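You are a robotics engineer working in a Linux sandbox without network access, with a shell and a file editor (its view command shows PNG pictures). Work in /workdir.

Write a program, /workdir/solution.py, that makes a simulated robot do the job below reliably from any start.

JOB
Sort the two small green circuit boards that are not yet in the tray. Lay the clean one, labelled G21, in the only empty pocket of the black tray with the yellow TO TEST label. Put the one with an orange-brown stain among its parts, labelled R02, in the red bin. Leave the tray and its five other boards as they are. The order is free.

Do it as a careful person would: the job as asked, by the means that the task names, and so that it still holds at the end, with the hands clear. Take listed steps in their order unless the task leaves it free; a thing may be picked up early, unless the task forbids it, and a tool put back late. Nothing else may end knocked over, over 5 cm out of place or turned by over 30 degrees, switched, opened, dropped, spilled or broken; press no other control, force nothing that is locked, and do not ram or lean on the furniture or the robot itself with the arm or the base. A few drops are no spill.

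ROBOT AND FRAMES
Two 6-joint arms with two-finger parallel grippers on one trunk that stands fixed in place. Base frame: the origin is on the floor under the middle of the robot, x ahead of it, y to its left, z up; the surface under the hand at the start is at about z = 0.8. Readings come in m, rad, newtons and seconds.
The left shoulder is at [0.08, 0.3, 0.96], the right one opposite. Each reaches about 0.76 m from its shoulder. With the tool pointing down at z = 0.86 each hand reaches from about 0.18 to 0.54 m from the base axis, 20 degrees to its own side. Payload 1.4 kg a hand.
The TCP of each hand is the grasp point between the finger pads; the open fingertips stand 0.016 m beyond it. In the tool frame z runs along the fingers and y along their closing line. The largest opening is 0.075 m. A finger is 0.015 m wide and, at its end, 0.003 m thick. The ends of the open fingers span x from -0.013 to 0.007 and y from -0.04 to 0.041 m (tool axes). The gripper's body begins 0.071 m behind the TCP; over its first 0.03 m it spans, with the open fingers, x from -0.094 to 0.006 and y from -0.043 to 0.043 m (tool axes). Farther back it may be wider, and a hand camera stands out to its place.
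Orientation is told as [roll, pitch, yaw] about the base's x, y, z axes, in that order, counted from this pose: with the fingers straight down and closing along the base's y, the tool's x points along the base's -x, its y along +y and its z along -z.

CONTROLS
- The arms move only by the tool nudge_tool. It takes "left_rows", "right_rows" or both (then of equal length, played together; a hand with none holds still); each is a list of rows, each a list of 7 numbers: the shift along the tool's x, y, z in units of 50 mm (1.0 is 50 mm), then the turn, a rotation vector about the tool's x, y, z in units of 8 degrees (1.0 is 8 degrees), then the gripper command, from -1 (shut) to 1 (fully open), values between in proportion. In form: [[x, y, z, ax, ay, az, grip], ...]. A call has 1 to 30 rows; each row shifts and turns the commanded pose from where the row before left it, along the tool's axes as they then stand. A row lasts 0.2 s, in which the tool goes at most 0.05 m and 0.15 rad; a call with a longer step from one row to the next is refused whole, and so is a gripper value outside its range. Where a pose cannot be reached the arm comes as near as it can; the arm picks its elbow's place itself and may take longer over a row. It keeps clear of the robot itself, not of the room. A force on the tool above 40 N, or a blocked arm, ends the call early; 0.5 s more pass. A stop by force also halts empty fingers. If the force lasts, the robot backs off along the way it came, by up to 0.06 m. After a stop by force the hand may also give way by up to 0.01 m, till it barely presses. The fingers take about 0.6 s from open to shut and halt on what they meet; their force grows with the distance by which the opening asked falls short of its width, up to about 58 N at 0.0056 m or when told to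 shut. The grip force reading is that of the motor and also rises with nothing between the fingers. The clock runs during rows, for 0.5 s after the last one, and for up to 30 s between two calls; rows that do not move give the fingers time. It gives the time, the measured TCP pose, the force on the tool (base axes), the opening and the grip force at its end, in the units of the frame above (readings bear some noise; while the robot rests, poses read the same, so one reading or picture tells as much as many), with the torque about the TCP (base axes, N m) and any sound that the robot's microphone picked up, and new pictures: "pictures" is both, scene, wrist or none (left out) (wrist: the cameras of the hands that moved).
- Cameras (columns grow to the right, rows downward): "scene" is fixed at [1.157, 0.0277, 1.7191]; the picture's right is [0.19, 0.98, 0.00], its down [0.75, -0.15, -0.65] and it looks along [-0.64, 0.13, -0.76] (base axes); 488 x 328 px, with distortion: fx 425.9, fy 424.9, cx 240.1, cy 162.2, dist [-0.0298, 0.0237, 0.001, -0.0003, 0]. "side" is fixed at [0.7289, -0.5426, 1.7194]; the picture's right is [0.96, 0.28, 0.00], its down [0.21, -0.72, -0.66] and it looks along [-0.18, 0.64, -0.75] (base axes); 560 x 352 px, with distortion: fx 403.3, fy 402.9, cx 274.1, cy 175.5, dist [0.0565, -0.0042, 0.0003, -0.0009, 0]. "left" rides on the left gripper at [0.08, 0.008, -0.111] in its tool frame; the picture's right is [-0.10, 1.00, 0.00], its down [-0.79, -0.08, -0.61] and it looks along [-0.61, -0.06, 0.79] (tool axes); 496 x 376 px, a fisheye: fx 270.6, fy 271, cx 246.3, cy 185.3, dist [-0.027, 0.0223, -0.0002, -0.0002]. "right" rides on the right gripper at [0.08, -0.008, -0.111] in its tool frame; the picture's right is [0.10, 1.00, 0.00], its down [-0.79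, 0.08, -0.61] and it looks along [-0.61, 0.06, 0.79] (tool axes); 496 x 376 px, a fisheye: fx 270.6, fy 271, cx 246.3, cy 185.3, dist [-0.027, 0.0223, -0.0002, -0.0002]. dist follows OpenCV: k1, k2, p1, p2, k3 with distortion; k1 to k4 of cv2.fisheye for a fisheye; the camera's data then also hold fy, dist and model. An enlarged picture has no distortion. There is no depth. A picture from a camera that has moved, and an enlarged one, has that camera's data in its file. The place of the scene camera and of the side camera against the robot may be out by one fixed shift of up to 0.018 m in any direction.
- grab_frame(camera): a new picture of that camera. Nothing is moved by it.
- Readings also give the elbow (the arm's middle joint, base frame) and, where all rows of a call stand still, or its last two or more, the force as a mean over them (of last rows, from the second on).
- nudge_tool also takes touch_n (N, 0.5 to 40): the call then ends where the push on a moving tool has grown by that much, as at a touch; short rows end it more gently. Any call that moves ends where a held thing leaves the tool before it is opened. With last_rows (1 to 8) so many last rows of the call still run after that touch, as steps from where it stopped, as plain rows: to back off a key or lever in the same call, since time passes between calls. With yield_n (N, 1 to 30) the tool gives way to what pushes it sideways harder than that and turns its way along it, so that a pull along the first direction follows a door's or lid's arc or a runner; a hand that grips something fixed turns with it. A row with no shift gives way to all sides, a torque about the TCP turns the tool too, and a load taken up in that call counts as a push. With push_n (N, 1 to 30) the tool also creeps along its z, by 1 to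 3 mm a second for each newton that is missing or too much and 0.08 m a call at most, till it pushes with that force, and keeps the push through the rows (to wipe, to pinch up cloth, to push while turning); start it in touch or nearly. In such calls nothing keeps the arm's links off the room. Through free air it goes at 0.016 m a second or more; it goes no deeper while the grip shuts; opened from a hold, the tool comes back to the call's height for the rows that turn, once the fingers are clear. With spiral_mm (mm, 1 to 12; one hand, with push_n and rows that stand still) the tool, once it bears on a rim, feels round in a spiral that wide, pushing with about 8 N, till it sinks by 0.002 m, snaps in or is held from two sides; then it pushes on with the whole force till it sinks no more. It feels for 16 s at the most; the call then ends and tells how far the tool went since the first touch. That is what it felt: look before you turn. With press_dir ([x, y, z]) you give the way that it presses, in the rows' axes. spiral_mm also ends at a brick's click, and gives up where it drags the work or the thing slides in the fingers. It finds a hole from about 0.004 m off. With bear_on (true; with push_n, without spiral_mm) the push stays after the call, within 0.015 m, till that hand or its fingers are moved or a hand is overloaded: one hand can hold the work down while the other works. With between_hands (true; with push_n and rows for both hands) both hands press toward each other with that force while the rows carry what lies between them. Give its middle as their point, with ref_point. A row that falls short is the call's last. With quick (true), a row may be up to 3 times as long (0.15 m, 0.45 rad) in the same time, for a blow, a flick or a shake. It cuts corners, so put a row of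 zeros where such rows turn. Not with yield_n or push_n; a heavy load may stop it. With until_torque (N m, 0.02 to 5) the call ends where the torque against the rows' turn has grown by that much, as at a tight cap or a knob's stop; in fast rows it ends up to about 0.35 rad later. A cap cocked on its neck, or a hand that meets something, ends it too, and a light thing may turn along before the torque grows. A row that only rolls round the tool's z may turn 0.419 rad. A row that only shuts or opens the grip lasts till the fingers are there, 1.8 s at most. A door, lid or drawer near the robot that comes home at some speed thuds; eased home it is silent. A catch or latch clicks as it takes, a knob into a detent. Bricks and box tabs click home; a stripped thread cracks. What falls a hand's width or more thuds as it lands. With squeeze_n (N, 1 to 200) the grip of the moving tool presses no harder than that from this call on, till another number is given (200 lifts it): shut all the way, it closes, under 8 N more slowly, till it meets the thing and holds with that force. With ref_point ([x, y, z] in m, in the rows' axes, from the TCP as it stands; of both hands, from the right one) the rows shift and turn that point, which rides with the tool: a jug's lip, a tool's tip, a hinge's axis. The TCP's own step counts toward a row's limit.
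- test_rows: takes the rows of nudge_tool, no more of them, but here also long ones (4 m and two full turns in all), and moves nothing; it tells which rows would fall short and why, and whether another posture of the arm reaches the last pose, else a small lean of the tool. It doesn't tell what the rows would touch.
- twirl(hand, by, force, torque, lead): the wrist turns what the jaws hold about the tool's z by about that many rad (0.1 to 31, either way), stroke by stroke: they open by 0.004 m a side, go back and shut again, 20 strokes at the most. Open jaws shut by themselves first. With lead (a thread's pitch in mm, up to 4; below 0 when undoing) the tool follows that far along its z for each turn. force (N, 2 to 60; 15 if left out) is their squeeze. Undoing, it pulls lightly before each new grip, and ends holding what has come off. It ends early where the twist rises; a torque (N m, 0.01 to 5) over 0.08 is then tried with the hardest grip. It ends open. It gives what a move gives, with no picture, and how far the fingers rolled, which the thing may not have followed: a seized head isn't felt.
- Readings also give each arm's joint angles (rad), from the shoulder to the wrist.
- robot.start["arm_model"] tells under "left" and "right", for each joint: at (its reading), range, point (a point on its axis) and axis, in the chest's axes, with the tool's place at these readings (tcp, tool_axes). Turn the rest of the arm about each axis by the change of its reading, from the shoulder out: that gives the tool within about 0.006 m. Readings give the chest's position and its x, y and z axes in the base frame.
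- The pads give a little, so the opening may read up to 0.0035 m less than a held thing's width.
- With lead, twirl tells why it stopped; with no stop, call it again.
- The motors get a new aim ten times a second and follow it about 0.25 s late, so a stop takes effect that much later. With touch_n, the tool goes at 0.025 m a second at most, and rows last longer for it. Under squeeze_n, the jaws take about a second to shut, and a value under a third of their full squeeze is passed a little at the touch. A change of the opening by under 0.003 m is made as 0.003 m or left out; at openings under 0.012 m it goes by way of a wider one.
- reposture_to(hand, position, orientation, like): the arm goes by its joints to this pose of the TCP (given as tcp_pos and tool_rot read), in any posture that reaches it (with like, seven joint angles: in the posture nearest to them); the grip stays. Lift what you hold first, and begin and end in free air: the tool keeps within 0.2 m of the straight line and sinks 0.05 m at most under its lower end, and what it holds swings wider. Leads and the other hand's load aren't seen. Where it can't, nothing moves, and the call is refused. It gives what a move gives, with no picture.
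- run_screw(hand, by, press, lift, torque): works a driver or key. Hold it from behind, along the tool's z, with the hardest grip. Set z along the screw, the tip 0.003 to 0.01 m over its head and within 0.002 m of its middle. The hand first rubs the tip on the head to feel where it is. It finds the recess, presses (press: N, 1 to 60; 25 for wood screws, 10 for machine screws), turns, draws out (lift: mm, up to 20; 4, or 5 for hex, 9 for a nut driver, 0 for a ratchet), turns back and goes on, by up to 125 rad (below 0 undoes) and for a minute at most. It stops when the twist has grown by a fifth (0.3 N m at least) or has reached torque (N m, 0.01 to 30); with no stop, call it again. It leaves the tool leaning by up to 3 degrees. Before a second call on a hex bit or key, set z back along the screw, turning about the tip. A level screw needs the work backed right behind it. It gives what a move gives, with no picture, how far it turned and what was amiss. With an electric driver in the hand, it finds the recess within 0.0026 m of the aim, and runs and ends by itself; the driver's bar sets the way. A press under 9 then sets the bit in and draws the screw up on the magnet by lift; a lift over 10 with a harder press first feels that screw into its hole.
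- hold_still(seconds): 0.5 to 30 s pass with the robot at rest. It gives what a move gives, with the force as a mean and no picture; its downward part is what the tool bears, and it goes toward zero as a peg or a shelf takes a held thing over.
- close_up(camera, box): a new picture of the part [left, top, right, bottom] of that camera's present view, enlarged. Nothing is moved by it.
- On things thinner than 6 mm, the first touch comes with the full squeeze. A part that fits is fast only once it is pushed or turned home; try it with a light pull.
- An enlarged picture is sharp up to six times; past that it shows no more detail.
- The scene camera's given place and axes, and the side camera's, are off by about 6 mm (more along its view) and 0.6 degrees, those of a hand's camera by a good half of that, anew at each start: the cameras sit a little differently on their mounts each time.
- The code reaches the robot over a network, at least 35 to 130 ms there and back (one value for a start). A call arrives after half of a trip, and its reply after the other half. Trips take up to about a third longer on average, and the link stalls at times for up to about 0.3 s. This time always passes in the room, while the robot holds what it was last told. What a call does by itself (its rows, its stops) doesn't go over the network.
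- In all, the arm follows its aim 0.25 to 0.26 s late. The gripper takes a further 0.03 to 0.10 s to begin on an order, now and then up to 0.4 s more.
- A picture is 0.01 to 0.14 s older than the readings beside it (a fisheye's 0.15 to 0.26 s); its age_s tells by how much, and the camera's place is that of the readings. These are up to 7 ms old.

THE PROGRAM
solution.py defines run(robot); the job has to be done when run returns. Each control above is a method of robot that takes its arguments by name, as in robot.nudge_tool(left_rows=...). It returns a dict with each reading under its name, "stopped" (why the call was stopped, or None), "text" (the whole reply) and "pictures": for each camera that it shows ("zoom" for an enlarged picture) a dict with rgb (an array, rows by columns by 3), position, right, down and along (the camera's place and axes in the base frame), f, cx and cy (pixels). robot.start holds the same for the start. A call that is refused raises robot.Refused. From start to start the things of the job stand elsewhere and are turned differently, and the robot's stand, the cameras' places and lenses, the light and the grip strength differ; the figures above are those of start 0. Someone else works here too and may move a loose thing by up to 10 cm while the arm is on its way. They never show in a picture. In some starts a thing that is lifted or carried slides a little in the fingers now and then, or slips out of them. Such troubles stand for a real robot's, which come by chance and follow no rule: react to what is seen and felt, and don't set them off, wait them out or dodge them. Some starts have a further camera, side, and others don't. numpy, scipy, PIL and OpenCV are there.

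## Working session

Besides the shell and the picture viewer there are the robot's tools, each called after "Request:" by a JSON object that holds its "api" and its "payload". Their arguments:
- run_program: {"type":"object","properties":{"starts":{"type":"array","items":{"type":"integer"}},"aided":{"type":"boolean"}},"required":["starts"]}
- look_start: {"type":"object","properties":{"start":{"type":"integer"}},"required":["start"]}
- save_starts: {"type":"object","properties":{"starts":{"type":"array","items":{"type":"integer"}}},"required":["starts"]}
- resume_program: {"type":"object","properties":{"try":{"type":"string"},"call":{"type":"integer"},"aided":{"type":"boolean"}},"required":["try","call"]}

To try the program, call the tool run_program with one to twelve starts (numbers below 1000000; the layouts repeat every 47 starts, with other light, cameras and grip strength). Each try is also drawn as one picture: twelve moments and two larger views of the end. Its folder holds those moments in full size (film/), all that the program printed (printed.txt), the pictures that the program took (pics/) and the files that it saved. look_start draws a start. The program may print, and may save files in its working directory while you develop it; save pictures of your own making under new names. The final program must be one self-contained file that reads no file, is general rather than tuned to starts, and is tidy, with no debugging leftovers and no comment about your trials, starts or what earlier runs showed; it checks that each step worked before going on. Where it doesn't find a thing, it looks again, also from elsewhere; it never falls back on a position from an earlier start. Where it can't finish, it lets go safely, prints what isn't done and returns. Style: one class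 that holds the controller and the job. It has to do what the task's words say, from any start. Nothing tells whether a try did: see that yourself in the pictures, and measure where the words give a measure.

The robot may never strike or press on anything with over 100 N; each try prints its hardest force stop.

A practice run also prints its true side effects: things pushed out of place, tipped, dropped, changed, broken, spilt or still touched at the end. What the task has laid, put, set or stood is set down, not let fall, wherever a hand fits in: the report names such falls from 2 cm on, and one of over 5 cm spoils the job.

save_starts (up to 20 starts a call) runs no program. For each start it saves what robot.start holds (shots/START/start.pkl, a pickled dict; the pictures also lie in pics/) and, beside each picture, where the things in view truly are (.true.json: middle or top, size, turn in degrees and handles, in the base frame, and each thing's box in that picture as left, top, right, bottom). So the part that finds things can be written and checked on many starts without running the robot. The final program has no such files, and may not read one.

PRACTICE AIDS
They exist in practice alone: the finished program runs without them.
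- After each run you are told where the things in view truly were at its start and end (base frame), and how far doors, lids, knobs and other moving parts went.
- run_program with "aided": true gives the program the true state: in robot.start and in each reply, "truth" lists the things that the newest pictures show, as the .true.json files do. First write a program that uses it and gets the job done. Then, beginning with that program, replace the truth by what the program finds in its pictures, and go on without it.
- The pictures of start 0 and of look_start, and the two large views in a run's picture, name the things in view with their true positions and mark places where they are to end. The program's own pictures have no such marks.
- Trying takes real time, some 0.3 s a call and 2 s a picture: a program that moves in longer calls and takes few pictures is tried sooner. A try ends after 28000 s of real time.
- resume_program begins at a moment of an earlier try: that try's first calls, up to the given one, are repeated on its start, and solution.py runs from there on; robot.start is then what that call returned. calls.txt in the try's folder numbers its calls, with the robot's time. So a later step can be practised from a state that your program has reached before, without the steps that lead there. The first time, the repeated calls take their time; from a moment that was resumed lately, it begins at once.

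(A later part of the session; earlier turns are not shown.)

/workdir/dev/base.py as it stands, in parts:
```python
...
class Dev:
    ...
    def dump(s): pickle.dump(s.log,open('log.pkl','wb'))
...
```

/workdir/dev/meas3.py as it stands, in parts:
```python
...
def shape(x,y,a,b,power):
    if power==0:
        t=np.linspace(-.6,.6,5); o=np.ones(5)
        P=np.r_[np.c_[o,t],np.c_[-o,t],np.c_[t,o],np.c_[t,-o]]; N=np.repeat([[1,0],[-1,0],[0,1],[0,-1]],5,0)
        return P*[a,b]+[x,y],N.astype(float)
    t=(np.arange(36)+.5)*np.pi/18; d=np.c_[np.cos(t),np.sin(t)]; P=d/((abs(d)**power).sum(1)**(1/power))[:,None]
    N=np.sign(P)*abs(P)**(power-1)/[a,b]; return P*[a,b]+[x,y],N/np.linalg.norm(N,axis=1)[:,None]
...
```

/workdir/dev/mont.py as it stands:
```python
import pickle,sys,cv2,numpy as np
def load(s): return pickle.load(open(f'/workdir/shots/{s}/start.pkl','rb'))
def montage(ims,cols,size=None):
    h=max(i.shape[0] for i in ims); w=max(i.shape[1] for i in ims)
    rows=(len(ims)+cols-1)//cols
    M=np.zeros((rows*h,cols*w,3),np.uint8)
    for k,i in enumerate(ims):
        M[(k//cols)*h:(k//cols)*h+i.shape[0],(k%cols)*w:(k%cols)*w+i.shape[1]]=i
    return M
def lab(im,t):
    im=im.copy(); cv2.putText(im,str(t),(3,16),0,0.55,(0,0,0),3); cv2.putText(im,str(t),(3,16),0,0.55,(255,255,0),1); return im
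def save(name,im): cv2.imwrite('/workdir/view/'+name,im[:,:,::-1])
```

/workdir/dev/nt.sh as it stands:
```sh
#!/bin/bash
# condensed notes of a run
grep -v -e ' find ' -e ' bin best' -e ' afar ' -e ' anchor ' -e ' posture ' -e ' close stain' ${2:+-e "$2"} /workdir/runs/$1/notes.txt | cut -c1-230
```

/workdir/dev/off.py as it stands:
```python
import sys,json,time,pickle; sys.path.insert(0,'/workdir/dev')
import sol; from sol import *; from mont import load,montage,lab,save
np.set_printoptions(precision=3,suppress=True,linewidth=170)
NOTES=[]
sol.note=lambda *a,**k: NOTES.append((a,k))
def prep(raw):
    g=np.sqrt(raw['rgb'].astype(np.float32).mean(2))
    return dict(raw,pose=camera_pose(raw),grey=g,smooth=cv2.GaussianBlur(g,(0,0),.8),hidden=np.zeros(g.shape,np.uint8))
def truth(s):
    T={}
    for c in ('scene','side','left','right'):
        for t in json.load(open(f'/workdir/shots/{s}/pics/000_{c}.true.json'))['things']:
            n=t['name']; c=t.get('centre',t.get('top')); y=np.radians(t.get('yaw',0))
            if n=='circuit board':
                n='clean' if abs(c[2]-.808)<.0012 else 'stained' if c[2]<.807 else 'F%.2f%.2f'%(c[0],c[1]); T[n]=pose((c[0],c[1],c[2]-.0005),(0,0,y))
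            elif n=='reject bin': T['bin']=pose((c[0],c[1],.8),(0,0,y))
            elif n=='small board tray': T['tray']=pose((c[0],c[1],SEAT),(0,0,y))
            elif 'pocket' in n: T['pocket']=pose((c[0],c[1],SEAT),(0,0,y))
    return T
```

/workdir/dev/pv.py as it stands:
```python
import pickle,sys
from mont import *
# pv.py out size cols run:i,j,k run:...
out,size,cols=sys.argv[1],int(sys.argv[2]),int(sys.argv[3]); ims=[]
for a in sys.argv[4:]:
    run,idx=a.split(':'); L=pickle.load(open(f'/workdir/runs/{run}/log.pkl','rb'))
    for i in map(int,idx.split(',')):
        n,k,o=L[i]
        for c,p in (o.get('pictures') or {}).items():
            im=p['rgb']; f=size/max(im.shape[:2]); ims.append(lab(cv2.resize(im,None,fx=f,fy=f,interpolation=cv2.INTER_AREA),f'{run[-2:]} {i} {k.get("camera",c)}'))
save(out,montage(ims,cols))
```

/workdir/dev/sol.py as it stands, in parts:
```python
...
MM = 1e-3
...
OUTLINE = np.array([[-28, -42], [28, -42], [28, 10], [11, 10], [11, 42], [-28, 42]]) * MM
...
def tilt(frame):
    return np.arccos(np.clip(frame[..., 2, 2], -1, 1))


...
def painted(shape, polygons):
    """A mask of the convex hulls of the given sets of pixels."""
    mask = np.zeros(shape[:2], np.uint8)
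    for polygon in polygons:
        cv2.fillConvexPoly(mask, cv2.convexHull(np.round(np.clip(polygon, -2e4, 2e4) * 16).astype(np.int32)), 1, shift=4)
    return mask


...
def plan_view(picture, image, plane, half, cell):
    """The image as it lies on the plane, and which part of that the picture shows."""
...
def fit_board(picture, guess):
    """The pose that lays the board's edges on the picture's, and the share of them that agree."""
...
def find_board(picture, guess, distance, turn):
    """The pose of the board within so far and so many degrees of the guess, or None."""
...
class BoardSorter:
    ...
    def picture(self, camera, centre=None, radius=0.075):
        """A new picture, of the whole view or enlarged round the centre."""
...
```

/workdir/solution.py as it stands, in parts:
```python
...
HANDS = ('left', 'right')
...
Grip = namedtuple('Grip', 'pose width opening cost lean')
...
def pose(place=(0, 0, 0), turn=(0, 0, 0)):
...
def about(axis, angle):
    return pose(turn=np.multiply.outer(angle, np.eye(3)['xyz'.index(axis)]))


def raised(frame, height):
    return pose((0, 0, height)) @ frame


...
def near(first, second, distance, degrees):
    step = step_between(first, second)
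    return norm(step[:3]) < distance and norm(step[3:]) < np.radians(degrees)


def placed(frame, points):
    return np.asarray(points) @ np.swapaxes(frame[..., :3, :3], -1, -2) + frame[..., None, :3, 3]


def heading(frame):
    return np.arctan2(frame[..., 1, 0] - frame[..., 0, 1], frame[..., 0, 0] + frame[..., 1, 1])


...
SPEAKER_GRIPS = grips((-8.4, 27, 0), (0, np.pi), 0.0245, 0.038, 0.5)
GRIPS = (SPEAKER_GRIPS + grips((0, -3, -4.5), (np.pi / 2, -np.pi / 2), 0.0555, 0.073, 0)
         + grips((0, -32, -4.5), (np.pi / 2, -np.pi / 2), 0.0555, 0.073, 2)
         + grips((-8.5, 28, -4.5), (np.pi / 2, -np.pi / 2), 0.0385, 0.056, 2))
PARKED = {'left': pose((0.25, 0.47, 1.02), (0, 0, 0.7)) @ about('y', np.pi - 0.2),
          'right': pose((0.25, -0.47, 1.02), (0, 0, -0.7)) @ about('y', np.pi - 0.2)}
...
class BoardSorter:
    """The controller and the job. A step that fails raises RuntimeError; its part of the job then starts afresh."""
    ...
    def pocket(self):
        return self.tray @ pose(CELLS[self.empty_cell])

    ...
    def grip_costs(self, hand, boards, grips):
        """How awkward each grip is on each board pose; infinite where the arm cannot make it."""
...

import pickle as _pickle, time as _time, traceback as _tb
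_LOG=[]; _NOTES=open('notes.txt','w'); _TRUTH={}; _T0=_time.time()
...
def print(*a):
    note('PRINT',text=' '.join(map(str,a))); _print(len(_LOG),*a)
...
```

View /workdir/view/a.png

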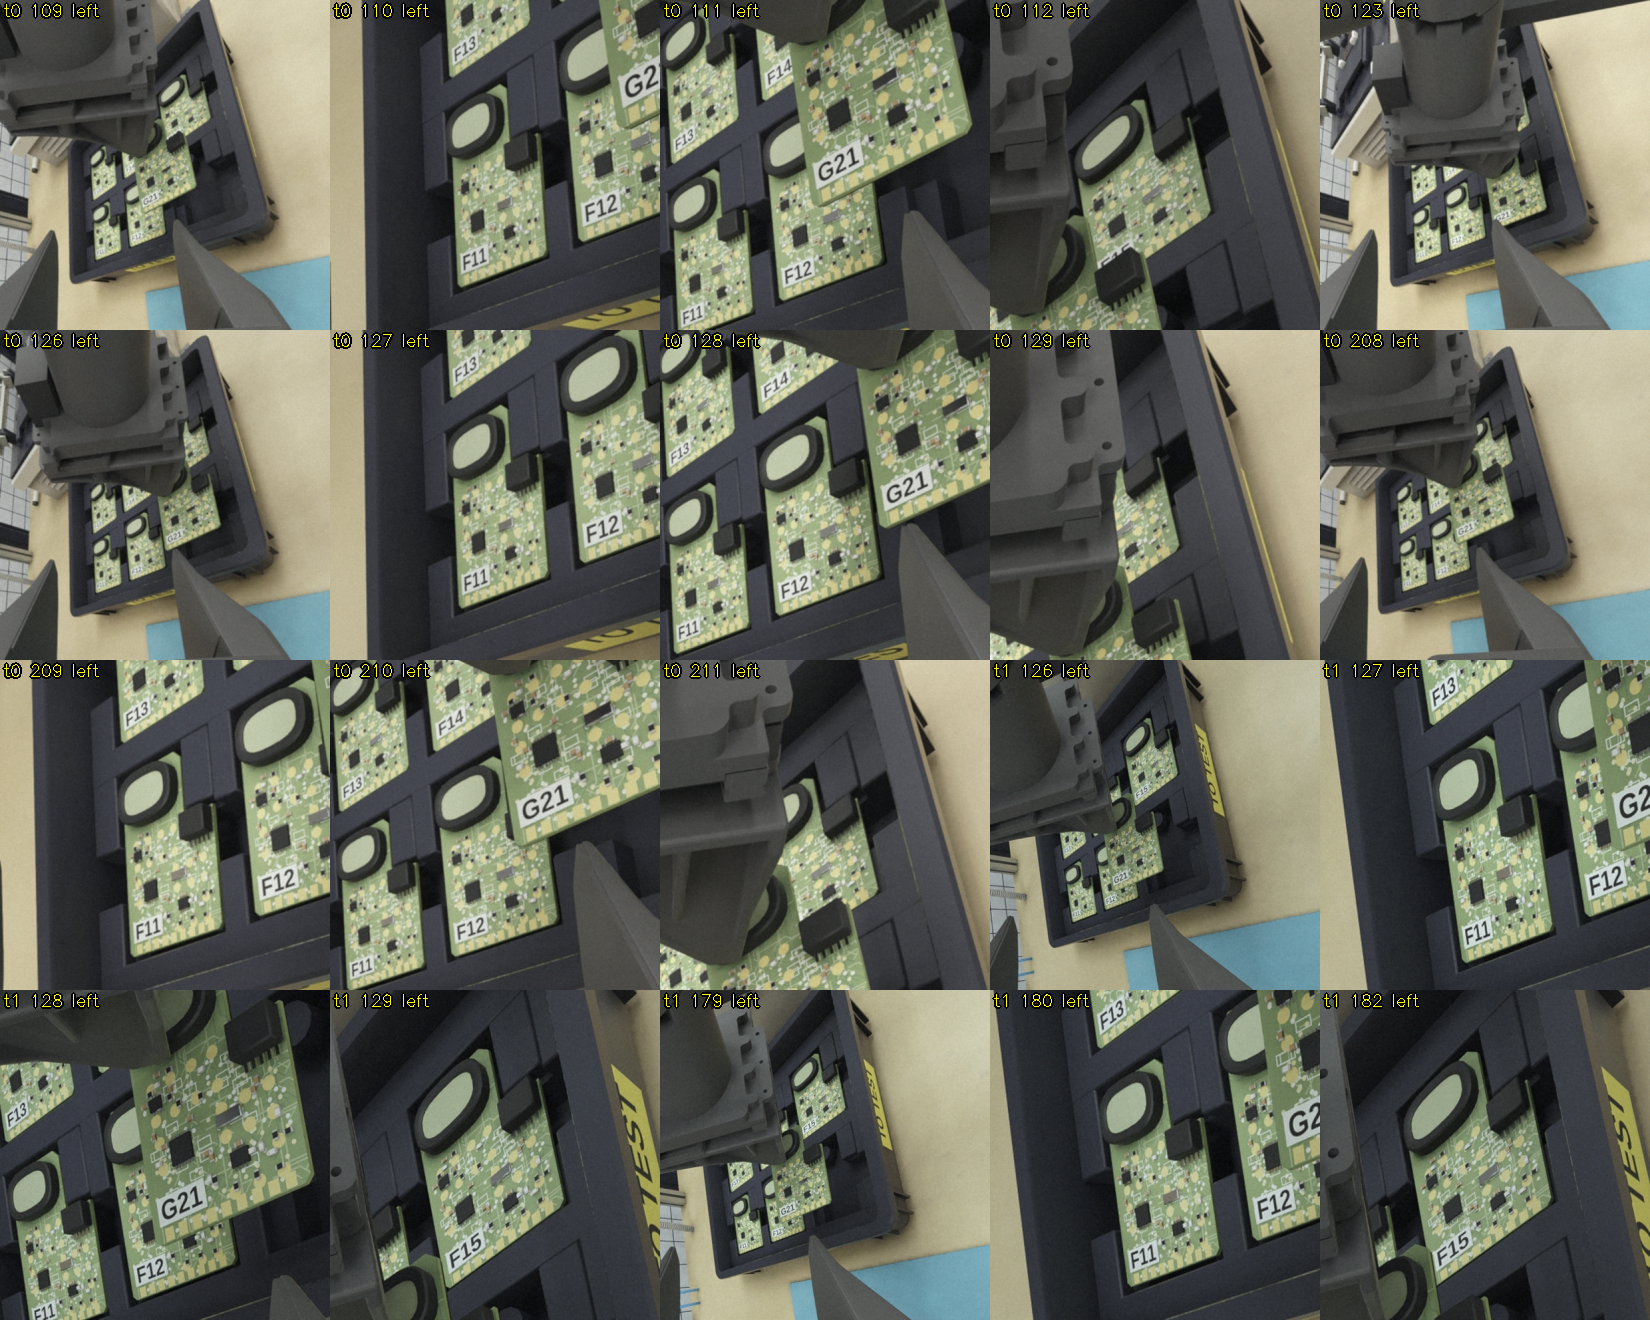

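```bash
cd /workdir/dev; cat > replay.py <<'E'
"""Replay a logged try with that try's own solution.py up to a call; gives the sorter in that state."""
import pickle,types,os,numpy as np
class Stop(BaseException): pass
def replay(run,upto):
    L=pickle.load(open(f'/workdir/runs/{run}/log.pkl','rb'))
    src=open(f'/workdir/runs/{run}/solution.py').read().split('import pickle as _pickle')[0]
    M=types.ModuleType('m'); M.note=lambda *a,**k:None; M.describe=M.against=M.true_board=lambda *a:None; M.print=lambda *a:None
    exec(src,M.__dict__)
    class R:
        start=L[0][2]; Refused=KeyError; i=0
        def __getattr__(s,n):
            def f(**k):
                s.i+=1
                if s.i>upto: raise Stop
                assert L[s.i][0]==n,(s.i,n,L[s.i][0]); return L[s.i][2]
            return f
    S=M.BoardSorter(R())
    try: S.run()
    except Stop: pass
    return S,L
def adopt(S):
    import sol
    T=sol.BoardSorter(types.SimpleNamespace(start=S.robot.start,Refused=KeyError))
    T.__dict__.update({k:v for k,v in S.__dict__.items() if k not in('robot','grip')})
    T.grip={h:g and sol.Grip(*g) for h,g in S.grip.items()}
    return T
def saved(run,upto):
    import sol
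    f=f'/workdir/dev/state_{run}_{upto}.pkl'
    if not os.path.exists(f):
        T=adopt(replay(run,upto)[0]); pickle.dump(T,open(f,'wb'))
    return pickle.load(open(f,'rb'))
E
cat > r1.py <<'E'
from off import *
from replay import *
def describe(g): return ('speaker' if g.width<.03 else 'edge%.0f:'%(placed(g.pose,[[0,0,.016]])[0,1]*100))+'%+d lean %d'%(round(np.degrees(heading(g.pose@about('y',g.lean)@about('x',np.pi)))),round(np.degrees(g.lean)))
sol.describe=describe
for run,n in (('010_start9',65),('010_start13',66),('010_start18',59)):
    S=saved(run,n); b=S.last_seen[False]
    print(run,b[:3,3],'near parked',{h:near(S.command[h],PARKED[h],.03,15) for h in HANDS})
    for dz in (0,.8075-b[2,3]):
      for h in HANDS:
        c=S.grip_costs(h,raised(b,dz)[None],GRIPS)[0]; print(round(dz,4),h,[(describe(GRIPS[i]),round(c[i],1)) for i in np.argsort(c)[:3] if c[i]<1e9])
    S.state=dict(S.state); 
    for h in HANDS:
        S.command[h]=PARKED[h]
    for h in HANDS:
        c=S.grip_costs(h,b[None],GRIPS)[0]; print('parked',h,[(describe(GRIPS[i]),round(c[i],1)) for i in np.argsort(c)[:3] if c[i]<1e9])
    print('seat',S.grip_costs('right',S.pocket()[None],SPEAKER_GRIPS)[0].min())
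E
python r1.py
```

```text
010_start9 [0.699 0.081 0.808] near parked {'left': np.False_, 'right': np.True_}
0 left [('edge-3:-90 lean 45', np.float64(9.9)), ('edge-3:-90 lean 50', np.float64(10.3))]
0 right []
-0.0009 left [('edge-3:-90 lean 45', np.float64(9.9)), ('edge-3:-90 lean 50', np.float64(10.5))]
-0.0009 right []
parked left [('edge-3:-90 lean 45', np.float64(9.9)), ('edge-3:-90 lean 50', np.float64(10.3))]
parked right []
seat 3.4267030267835623
010_start13 [0.657 0.007 0.8  ] near parked {'left': np.True_, 'right': np.False_}
0 left []
0 right []
0.0079 left []
0.0079 right []
parked left [('edge-3:-90 lean 45', np.float64(6.6)), ('edge-3:-90 lean 40', np.float64(9.5)), ('edge-3:-90 lean 50', np.float64(12.7))]
parked right []
seat 1.5365453867742167
010_start18 [0.667 0.014 0.8  ] near parked {'left': np.True_, 'right': np.False_}
0 left []
0 right []
0.0071 left []
0.0071 right []
parked left [('edge-3:-90 lean 45', np.float64(5.2)), ('edge-3:-90 lean 40', np.float64(6.2)), ('edge0:-90 lean 45', np.float64(8.2))]
parked right []
seat 1.2615435494667715
```

```bash
cd /workdir; dev/nt.sh 010_start20 ' travel \| fingers ' | sed -n 14,200p | cut -c1-150 | awk '!/approach/ || ($1>60 && $1<100)'
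```

```text
 46 released true=[-9.6 57.4 56. ] y85.0 t59 lead=(0.2 0.4 -2.6|-0.1 0.2 -0.0)
 51 covered area={scene:0 side:3.8e+03}
 59 located board=<0.6119 -0.0768 0.8140 y-15.1 t0.0> error=(-8.1 5.2 6.0|-0.0 -0.0 1.9) bin=(3.7 -9.5 -63.0|0.0 0.0 -0.5)
 59 plan costs=[inf 23.4 15.7] hand=right grip=speaker+180 lean 45 place=<0.4900 -0.0600 0.8045 y60.0 t0.0> n=864
 63 pick error=(-7.8 -0.3 60.1|1.6 1.2 0.1) height=60.3 true=[620. -82. 808.] y-17.0 t0
 65 approach err=(1.8 2.9 9.1|0.4 -0.9 -0.3) lag=[-4 6 19 -12 -8 -8]
 66 pick error=(1.8 5.3 23.1|0.3 -0.9 -0.3) height=23.1 true=[620. -82. 808.] y-17.0 t0
 68 approach err=(-0.1 0.4 0.7|0.1 -0.2 -0.1) lag=[-5 9 14 -7 -11 -10]
 69 pick error=(-0.5 0.1 13.2|-0.1 -0.7 0.3) height=13.2 true=[620. -82. 808.] y-17.0 t0
 71 pick error=(3.8 -0.0 1.8|0.4 -1.0 -0.3) height=1.73 true=[620. -82. 808.] y-17.0 t0
 73 pick error=(6.1 0.6 1.9|0.6 -1.9 -0.2) height=1.71 true=[620. -82. 808.] y-17.0 t0
 76 approach err=(0.3 -1.1 1.6|0.1 -0.0 -0.0) lag=[-3 14 10 -7 -8 -9]
 77 pick error=(-0.3 0.0 14.5|0.1 0.1 -0.3) height=14.5 true=[620. -82. 808.] y-17.0 t0
 79 pick error=(4.6 1.1 1.9|0.6 -1.0 -0.6) height=1.76 true=[620. -82. 808.] y-17.0 t0
 81 pick error=(6.1 0.7 2.0|0.8 -1.4 -0.4) height=1.81 true=[620. -82. 808.] y-17.0 t0
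 84 approach err=(-0.3 0.8 -1.1|-0.1 0.1 0.4) lag=[-4 13 8 -2 -6 -2]
 95 located board=<0.6131 -0.0774 0.8128 y-14.8 t0.0> error=(-6.9 4.6 4.8|-0.0 -0.0 2.2) bin=(3.7 -9.1 -63.0|0.0 0.0 -0.5)
 95 plan costs=[inf 24.9 15.7] hand=right grip=speaker+180 lean 45 place=<0.4900 -0.0600 0.8045 y60.0 t0.0> n=864
 98 pick error=(-6.6 0.3 61.3|1.5 1.0 -0.3) height=61.4 true=[620. -82. 808.] y-17.0 t0
101 PRINT text=Trouble: the board is not where it was.
111 located board=<0.5257 -0.0509 0.8118 y-17.1 t0.0> error=(-6.3 3.1 3.8|-0.0 -0.0 1.9) bin=(4.8 -9.5 -63.0|0.0 0.0 -0.5)
111 plan costs=[inf 21.8 7.08] hand=right grip=edge0:-90 lean 20 place=<0.4900 -0.0600 0.8045 y-140.0 t0.0> n=864
114 pick error=(-7.2 -7.8 58.7|-0.9 2.2 -1.3) height=59.1 true=[532. -54. 808.] y-19.0 t0
117 pick error=(1.6 5.0 14.4|-0.5 -0.1 0.5) height=14.2 true=[532. -54. 808.] y-19.0 t0
119 pick error=(2.4 4.7 1.6|-0.3 -0.1 0.5) height=1.37 true=[532. -54. 808.] y-19.0 t0
121 pick error=(2.4 4.6 1.6|-0.3 -0.1 0.5) height=1.42 true=[532. -54. 808.] y-19.0 t0
122 closed gap=55.2 force=34.8
124 load off=(-0.2 -5.7 -1.0|-0.3 -0.4 -0.2) gap=55.2
126 load off=(-0.2 -5.5 -1.1|-0.4 -0.2 -0.1) gap=55.2
141 located board=<0.4874 -0.0599 0.8108 y-140.5 t0.0> error=(-1.6 6.1 2.8|-0.0 -0.0 2.5) bin=(3.2 -10.1 -63.0|0.0 0.0 -1.3)
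141 plan costs=[1.51] hand=right grip=speaker+0 lean 15 n=864
144 pick error=(-1.5 -0.4 56.0|0.1 1.6 -1.2) height=56 true=[489. -66. 808.] y-143.0 t0
147 pick error=(-1.0 1.0 12.6|-0.3 0.3 0.0) height=12.6 true=[489. -66. 808.] y-143.0 t0
149 pick error=(0.2 0.8 1.5|-0.4 0.3 0.0) height=1.52 true=[489. -66. 808.] y-143.0 t0
151 pick error=(0.2 0.8 1.3|-0.3 0.1 -0.0) height=1.31 true=[489. -66. 808.] y-143.0 t0
152 closed gap=23.7 force=33
154 load off=(2.2 0.0 -1.8|0.3 -0.4 0.6) gap=23.7
155 PRINT text=Trouble: the board slipped out of the fingers.
202 located board=<0.6932 -0.3524 0.8375 y-177.4 t0.0> error=(0.2 6.6 0.5|-0.0 -0.0 2.6) bin=(3.7 -9.4 -63.0|0.0 0.0 -1.0)
202 plan costs=[12.8 inf 18.4] hand=right grip=speaker+0 lean 45 n=864
205 pick error=(-5.7 6.9 50.1|3.1 1.8 -0.5) height=50.5 true=[ 693. -359.  837.] y-180.0 t0
208 pick error=(4.1 3.4 12.9|-0.1 -0.2 0.7) height=12.9 true=[ 693. -359.  837.] y-180.0 t0
210 pick error=(6.7 0.7 3.4|-0.1 -1.9 0.5) height=3.27 true=[ 693. -359.  837.] y-179.0 t0
214 pick error=(-1.9 -1.8 7.9|-0.3 0.6 -0.4) height=7.91 true=[ 693. -359.  837.] y-179.0 t0
216 pick error=(-0.2 -2.5 3.5|-0.3 -0.4 -0.3) height=3.37 true=[ 694. -359.  837.] y-179.0 t0
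218 pick error=(2.6 -2.9 3.4|-0.4 -1.0 -0.1) height=3.18 true=[ 694. -360.  837.] y-179.0 t0
220 pick error=(5.8 -3.4 3.3|-0.5 -1.9 0.1) height=2.97 true=[ 694. -360.  837.] y-179.0 t0
224 pick error=(-0.3 2.8 15.2|0.1 -0.1 -0.1) height=15.3 true=[ 694. -360.  837.] y-179.0 t0
271 PRINT text=Trouble: the board is not to be seen.
309 PRINT text=Trouble: the board is not to be seen.
352 located board=<0.6938 -0.3524 0.8373 y-177.3 t0.0> error=(-0.2 7.6 0.3|-0.0 -0.0 1.7) bin=(3.7 -9.7 -63.0|0.0 0.0 -0.4)
352 plan costs=[13 inf 18.6] hand=right grip=speaker+0 lean 45 n=864
355 pick error=(-5.3 9.9 48.8|3.3 1.7 -0.4) height=49.4 true=[ 694. -360.  837.] y-179.0 t0
358 pick error=(4.2 1.2 12.4|-0.5 0.2 0.6) height=12.2 true=[ 694. -360.  837.] y-179.0 t0
360 pick error=(6.5 -0.7 3.3|-0.5 -0.8 0.5) height=3.05 true=[ 694. -360.  837.] y-179.0 t0
364 pick error=(-0.6 0.8 9.1|0.3 0.2 -0.1) height=9.16 true=[ 694. -360.  837.] y-179.0 t0
366 pick error=(0.5 0.2 3.4|0.3 -0.6 -0.4) height=3.42 true=[ 694. -360.  837.] y-179.0 t0
368 pick error=(4.5 -0.8 3.3|0.2 -1.4 0.1) height=3.05 true=[ 694. -360.  837.] y-179.0 t0
370 pick error=(6.7 -1.3 3.3|0.0 -2.4 0.3) height=3.01 true=[ 694. -360.  837.] y-179.0 t0
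374 pick error=(-1.2 1.3 14.9|-0.4 0.2 -0.6) height=15 true=[ 694. -360.  837.] y-179.0 t0
379 PRINT text=Not done: The clean board is not in its pocket.
```

```bash
cd /workdir/dev; python - <<'E'
import pickle
L=pickle.load(open('/workdir/runs/010_start20/log.pkl','rb'))
for i in (154,155,165): print(i,L[i][0],L[i][2].get('stopped'),L[i][2].get('right_tcp_pos'),[(t['centre'],t['yaw'],t['tilt']) for t in L[i][2].get('truth',[]) if t['name']=='circuit board' and -.2<t['centre'][1]<0])
print([(i,k.get('camera'),n[0]) for i,(n,k,o) in enumerate(L[155:202],155) if o.get('pictures')])
E
python pv.py a.png 496 3 010_start20:159,160,163,164,165,166,167,168,169
```

```text
154 nudge_tool stopped in row 8 (right hand): the held thing left the tool; the commanded pose is now the measured one [0.5533, -0.2044, 0.9211] [([0.52, -0.157, 0.842], -166.0, 60)]
155 nudge_tool None [0.5533, -0.2046, 0.921] [([0.52, -0.157, 0.842], -166.0, 60)]
165 close_up None None [([0.52, -0.157, 0.842], -166.0, 60)]
[(158, 'scene', 'g'), (159, 'side', 'g'), (160, 'scene', 'c'), (161, 'scene', 'c'), (162, 'scene', 'c'), (163, 'side', 'c'), (164, 'side', 'c'), (165, 'side', 'c'), (166, 'side', 'c'), (168, 'right', 'g'), (169, 'right', 'c'), (170, 'right', 'c'), (173, 'left', 'g'), (175, 'left', 'g'), (177, 'left', 'g'), (180, 'left', 'g'), (181, 'left', 'c'), (182, 'left', 'c'), (185, 'right', 'g'), (186, 'right', 'c'), (187, 'right', 'c'), (189, 'right', 'g'), (190, 'right', 'c'), (191, 'right', 'c'), (194, 'right', 'g'), (195, 'right', 'c'), (196, 'right', 'c'), (197, 'right', 'c'), (200, 'right', 'g'), (201, 'right', 'c')]
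```

View /workdir/view/a.png

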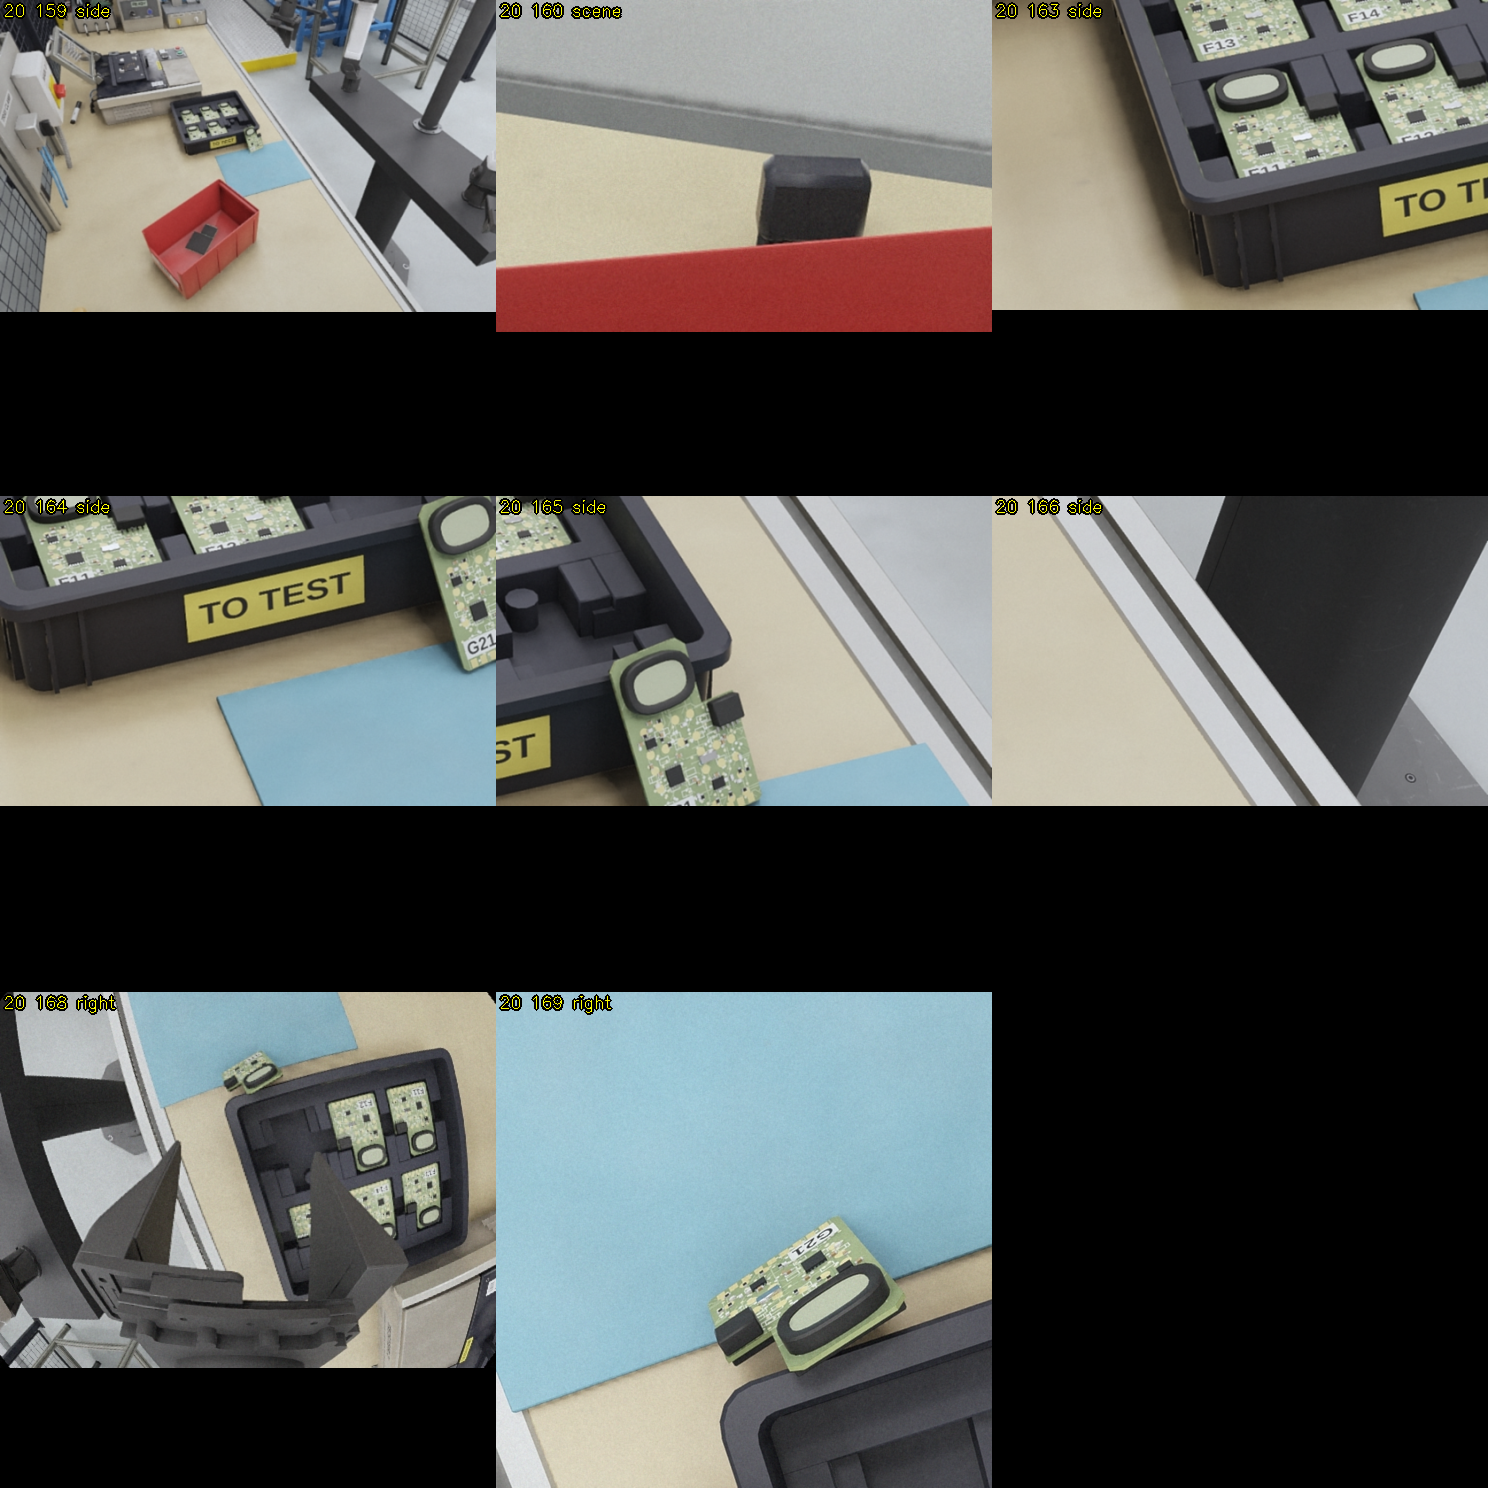

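```bash
cd /workdir/dev
cat > t1.py <<'E'
from off import *
L=pickle.load(open('/workdir/runs/010_start20/log.pkl','rb'))
def P(i): return prep(list(L[i][2]['pictures'].values())[0])
ref=P(140); 
b=find_board(ref,pose((.4874,-.06,.8108),(0,0,np.radians(-140.5))),.03,12); print(b[:3,3])
CELL=.3*MM
def features(picture,board):
    view,_=plan_view(picture,picture['rgb'],board,(.028,.042),CELL)
    mask=painted(view.shape,[OUTLINE[i]/CELL+np.array(view.shape[1::-1])//2 for i in ([0,1,2,3],[0,3,4,5])])
    k,d=cv2.AffineFeature_create(cv2.SIFT_create(),4).detectAndCompute(view,mask)
    return np.c_[(cv2.KeyPoint_convert(k)-np.array(view.shape[1::-1])//2)*CELL,np.zeros(len(k))],d
t=time.time(); pts,des=features(ref,b); print(len(pts),time.time()-t)
def match(picture):
    k,d=cv2.SIFT_create(contrastThreshold=.03).detectAndCompute(picture['rgb'],1-picture['hidden'])
    if len(k)<8: return
    m=sorted(cv2.BFMatcher().match(d,des),key=lambda m:m.distance)
    px=np.array([k[x.queryIdx].pt for x in m]); ob=pts[[x.trainIdx for x in m]]
    K=np.array([[picture['f'],0,picture['cx']],[0,picture['f'],picture['cy']],[0,0,1]])
    for _ in range(4):
        if len(px)<8: return
        H,inl=cv2.findHomography(ob[:,:2]/MM,px,cv2.USAC_PROSAC,3,maxIters=20000)
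        if H is None or inl.sum()<8: return
        inl=inl.ravel()>0
        _,rv,tv,err=cv2.solvePnPGeneric(ob[inl].astype(float),px[inl],K,None,flags=cv2.SOLVEPNP_IPPE)
        for r,t_,e in zip(rv,tv,err):
            g=picture['pose']@pose(t_.ravel(),r.ravel())
            if np.isfinite(g).all():
                f,s=fit_board(picture,g); print('   n',len(k),inl.sum(),'err %.2f'%e[0],g[:3,3],'%.0f %.0f'%(np.degrees(heading(g)),np.degrees(tilt(g))),'->',f[:3,3],'%.0f %.0f share %.2f'%(np.degrees(heading(f)),np.degrees(tilt(f)),s))
        px,ob=px[~inl],ob[~inl]
for i in (165,164,169,170,181,182,186,187,190,191):
    t=time.time(); print(i,L[i][1]); match(P(i)); print('   %.1fs'%(time.time()-t))
E
python t1.py
```

```text
[ 0.496 -0.067  0.808]
5054 0.17115497589111328
165 {'camera': 'side', 'box': [272, 121, 318, 167]}
   n 811 9 err 28.28 [0.805 0.529 1.459] -42 64 -> [0.807 0.535 1.465] -46 66 share 0.31
   n 811 9 err 43.33 [0.818 0.572 1.49 ] -148 121 -> [0.817 0.574 1.491] -148 119 share 0.27
   n 811 8 err 108.59 [0.797 0.541 1.461] 111 138 -> [0.794 0.535 1.455] 110 138 share 0.20
   n 811 8 err 134.43 [0.802 0.553 1.472] -109 80 -> [0.805 0.549 1.469] -109 81 share 0.19
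   n 811 9 err 66.82 [0.783 0.47  1.416] -41 54 -> [0.781 0.471 1.415] -40 56 share 0.19
   n 811 9 err 67.46 [0.8   0.523 1.454] -132 132 -> [0.798 0.527 1.454] -133 131 share 0.17
   0.2s
164 {'camera': 'side', 'box': [222, 144, 273, 194]}
   n 838 9 err 84.01 [0.826 0.61  1.507] 102 133 -> [0.819 0.614 1.502] 97 136 share 0.12
   n 838 9 err 117.98 [0.827 0.614 1.51 ] 167 53 -> [0.824 0.623 1.511] 166 54 share 0.18
   n 838 9 err 62.93 [0.722 0.304 1.252] 64 102 -> [0.723 0.301 1.247] 60 102 share 0.13
   n 838 9 err 69.85 [0.725 0.31  1.258] -148 114 -> [0.728 0.31  1.256] -142 113 share 0.12
   n 838 10 err 20.50 [0.748 0.251 1.232] 46 172 -> [0.749 0.252 1.233] 73 169 share 0.11
   n 838 10 err 21.41 [0.754 0.274 1.251] 15 70 -> [0.756 0.281 1.258] 22 71 share 0.14
   n 838 12 err 9.88 [0.676 0.208 1.16 ] 96 106 -> [0.673 0.204 1.15 ] 96 105 share 0.21
   n 838 12 err 12.06 [0.68  0.217 1.169] -170 74 -> [0.681 0.216 1.169] -167 71 share 0.19
   0.2s
169 {'camera': 'right', 'box': [171, 11, 299, 138]}
   n 366 10 err 49.60 [ 0.5   -0.173  0.967] 64 101 -> [ 0.505 -0.175  0.982] 62 101 share 0.16
   n 366 10 err 50.48 [ 0.497 -0.174  0.967] 75 87 -> [ 0.503 -0.174  0.974] 71 86 share 0.15
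   n 366 9 err 11.53 [ 0.531 -0.178  1.062] 17 99 -> [ 0.527 -0.178  1.06 ] 24 98 share 0.22
   n 366 9 err 560.16 [ 0.531 -0.184  1.098] 19 83 -> [ 0.524 -0.185  1.083] 11 85 share 0.36
   n 366 8 err 17.83 [ 0.514 -0.164  0.903] 19 100 -> [ 0.518 -0.165  0.911] 27 100 share 0.13
   n 366 8 err 25.96 [ 0.513 -0.169  0.935] 22 87 -> [ 0.513 -0.17   0.947] 25 86 share 0.23
   0.2s
170 {'camera': 'right', 'box': [176, 39, 305, 168]}
   n 423 9 err 134.38 [ 0.521 -0.195  1.043] -138 100 -> [ 0.521 -0.193  1.034] -139 100 share 0.20
   n 423 9 err 22414.06 [ 0.517 -0.205  1.103] -117 97 -> [ 0.518 -0.202  1.095] -112 100 share 0.21
   n 423 8 err 43.70 [ 0.524 -0.179  1.029] -0 110 -> [ 0.523 -0.18   1.028] 0 107 share 0.15
   n 423 8 err 259.58 [ 0.527 -0.187  1.077] 7 94 -> [ 0.528 -0.187  1.08 ] 6 93 share 0.22
   n 423 8 err 80.28 [ 0.524 -0.178  1.004] 28 136 -> [ 0.523 -0.178  1.009] 29 135 share 0.07
   n 423 8 err 106.16 [ 0.522 -0.181  1.028] 25 121 -> [ 0.521 -0.181  1.027] 27 118 share 0.10
   n 423 8 err 51.85 [ 0.534 -0.163  0.934] 132 108 -> [ 0.535 -0.163  0.936] 125 111 share 0.16
   n 423 8 err 69.39 [ 0.533 -0.165  0.943] 112 103 -> [ 0.535 -0.165  0.944] 109 104 share 0.16
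   0.2s
181 {'camera': 'left', 'box': [184, 257, 279, 352]}
   0.0s
182 {'camera': 'left', 'box': [290, 84, 387, 181]}
   0.0s
186 {'camera': 'right', 'box': [238, 124, 346, 232]}
   n 545 12 err 13.62 [ 0.443 -0.14   1.035] 80 98 -> [ 0.442 -0.14   1.036] 77 97 share 0.16
   n 545 12 err 22.43 [ 0.449 -0.141  1.016] 34 99 -> [ 0.448 -0.141  1.02 ] 31 99 share 0.20
   n 545 9 err 100.51 [ 0.365 -0.132  1.248] 46 85 -> [ 0.365 -0.132  1.248] 46 85 share 0.00
   n 545 9 err 241.47 [ 0.376 -0.132  1.215] 71 92 -> [ 0.376 -0.132  1.215] 71 92 share 0.00
   n 545 8 err 6.56 [ 0.497 -0.147  0.863] 95 114 -> [ 0.502 -0.147  0.849] 94 112 share 0.18
   n 545 8 err 7.91 [ 0.501 -0.148  0.852] 33 120 -> [ 0.501 -0.148  0.852] 24 122 share 0.14
   n 545 10 err 93.05 [ 0.448 -0.136  1.028] -1 95 -> [ 0.447 -0.133  1.038] 2 91 share 0.14
   n 545 10 err 171.39 [ 0.431 -0.136  1.086] -38 111 -> [ 0.435 -0.135  1.077] -48 108 share 0.19
   0.2s
187 {'camera': 'right', 'box': [66, 0, 167, 97]}
   0.0s
190 {'camera': 'right', 'box': [138, 103, 254, 219]}
   n 554 9 err 2.81 [ 0.523 -0.133  1.073] 29 92 -> [ 0.522 -0.134  1.077] 27 92 share 0.26
   n 554 9 err 14.57 [ 0.522 -0.133  1.094] 35 99 -> [ 0.522 -0.132  1.105] 28 100 share 0.27
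   n 554 8 err 74.17 [ 0.531 -0.133  1.043] 74 107 -> [ 0.531 -0.133  1.047] 74 104 share 0.16
   n 554 8 err 160.81 [ 0.533 -0.131  1.071] 88 100 -> [ 0.534 -0.129  1.08 ] 90 99 share 0.20
   n 554 8 err 72.40 [ 0.528 -0.128  1.03 ] 24 110 -> [ 0.528 -0.129  1.026] 23 110 share 0.14
   n 554 8 err 133.79 [ 0.532 -0.125  1.092] 36 109 -> [ 0.532 -0.126  1.085] 34 106 share 0.23
   n 554 9 err 112.04 [ 0.534 -0.127  1.076] -152 92 -> [ 0.539 -0.124  1.072] -146 93 share 0.18
   n 554 9 err 233.33 [ 0.533 -0.127  1.092] -155 87 -> [ 0.535 -0.128  1.086] -158 85 share 0.27
   0.2s
191 {'camera': 'right', 'box': [239, 151, 346, 258]}
   n 914 19 err 8.22 [ 0.588 -0.19   0.987] 84 84 -> [ 0.59  -0.192  0.981] 79 88 share 0.16
   n 914 19 err 12.89 [ 0.587 -0.191  0.989] 67 133 -> [ 0.591 -0.198  0.971] 68 135 share 0.16
   n 914 10 err 17.85 [ 0.586 -0.189  1.001] -65 105 -> [ 0.587 -0.191  0.999] -65 105 share 0.17
   n 914 10 err 27.49 [ 0.585 -0.191  1.002] -131 101 -> [ 0.584 -0.19   1.007] -131 99 share 0.14
   n 914 8 err 54.88 [ 0.552 -0.144  1.108] -28 84 -> [ 0.545 -0.138  1.108] -31 83 share 0.07
   n 914 8 err 225.63 [ 0.537 -0.128  1.158] -71 106 -> [ 0.54  -0.125  1.167] -67 106 share 0.15
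   n 914 10 err 223.11 [ 0.541 -0.144  1.136] -105 114 -> [ 0.54  -0.143  1.139] -108 114 share 0.15
   n 914 10 err 574.79 [ 0.535 -0.141  1.148] -136 68 -> [ 0.537 -0.153  1.133] -145 66 share 0.26
   0.3s
```

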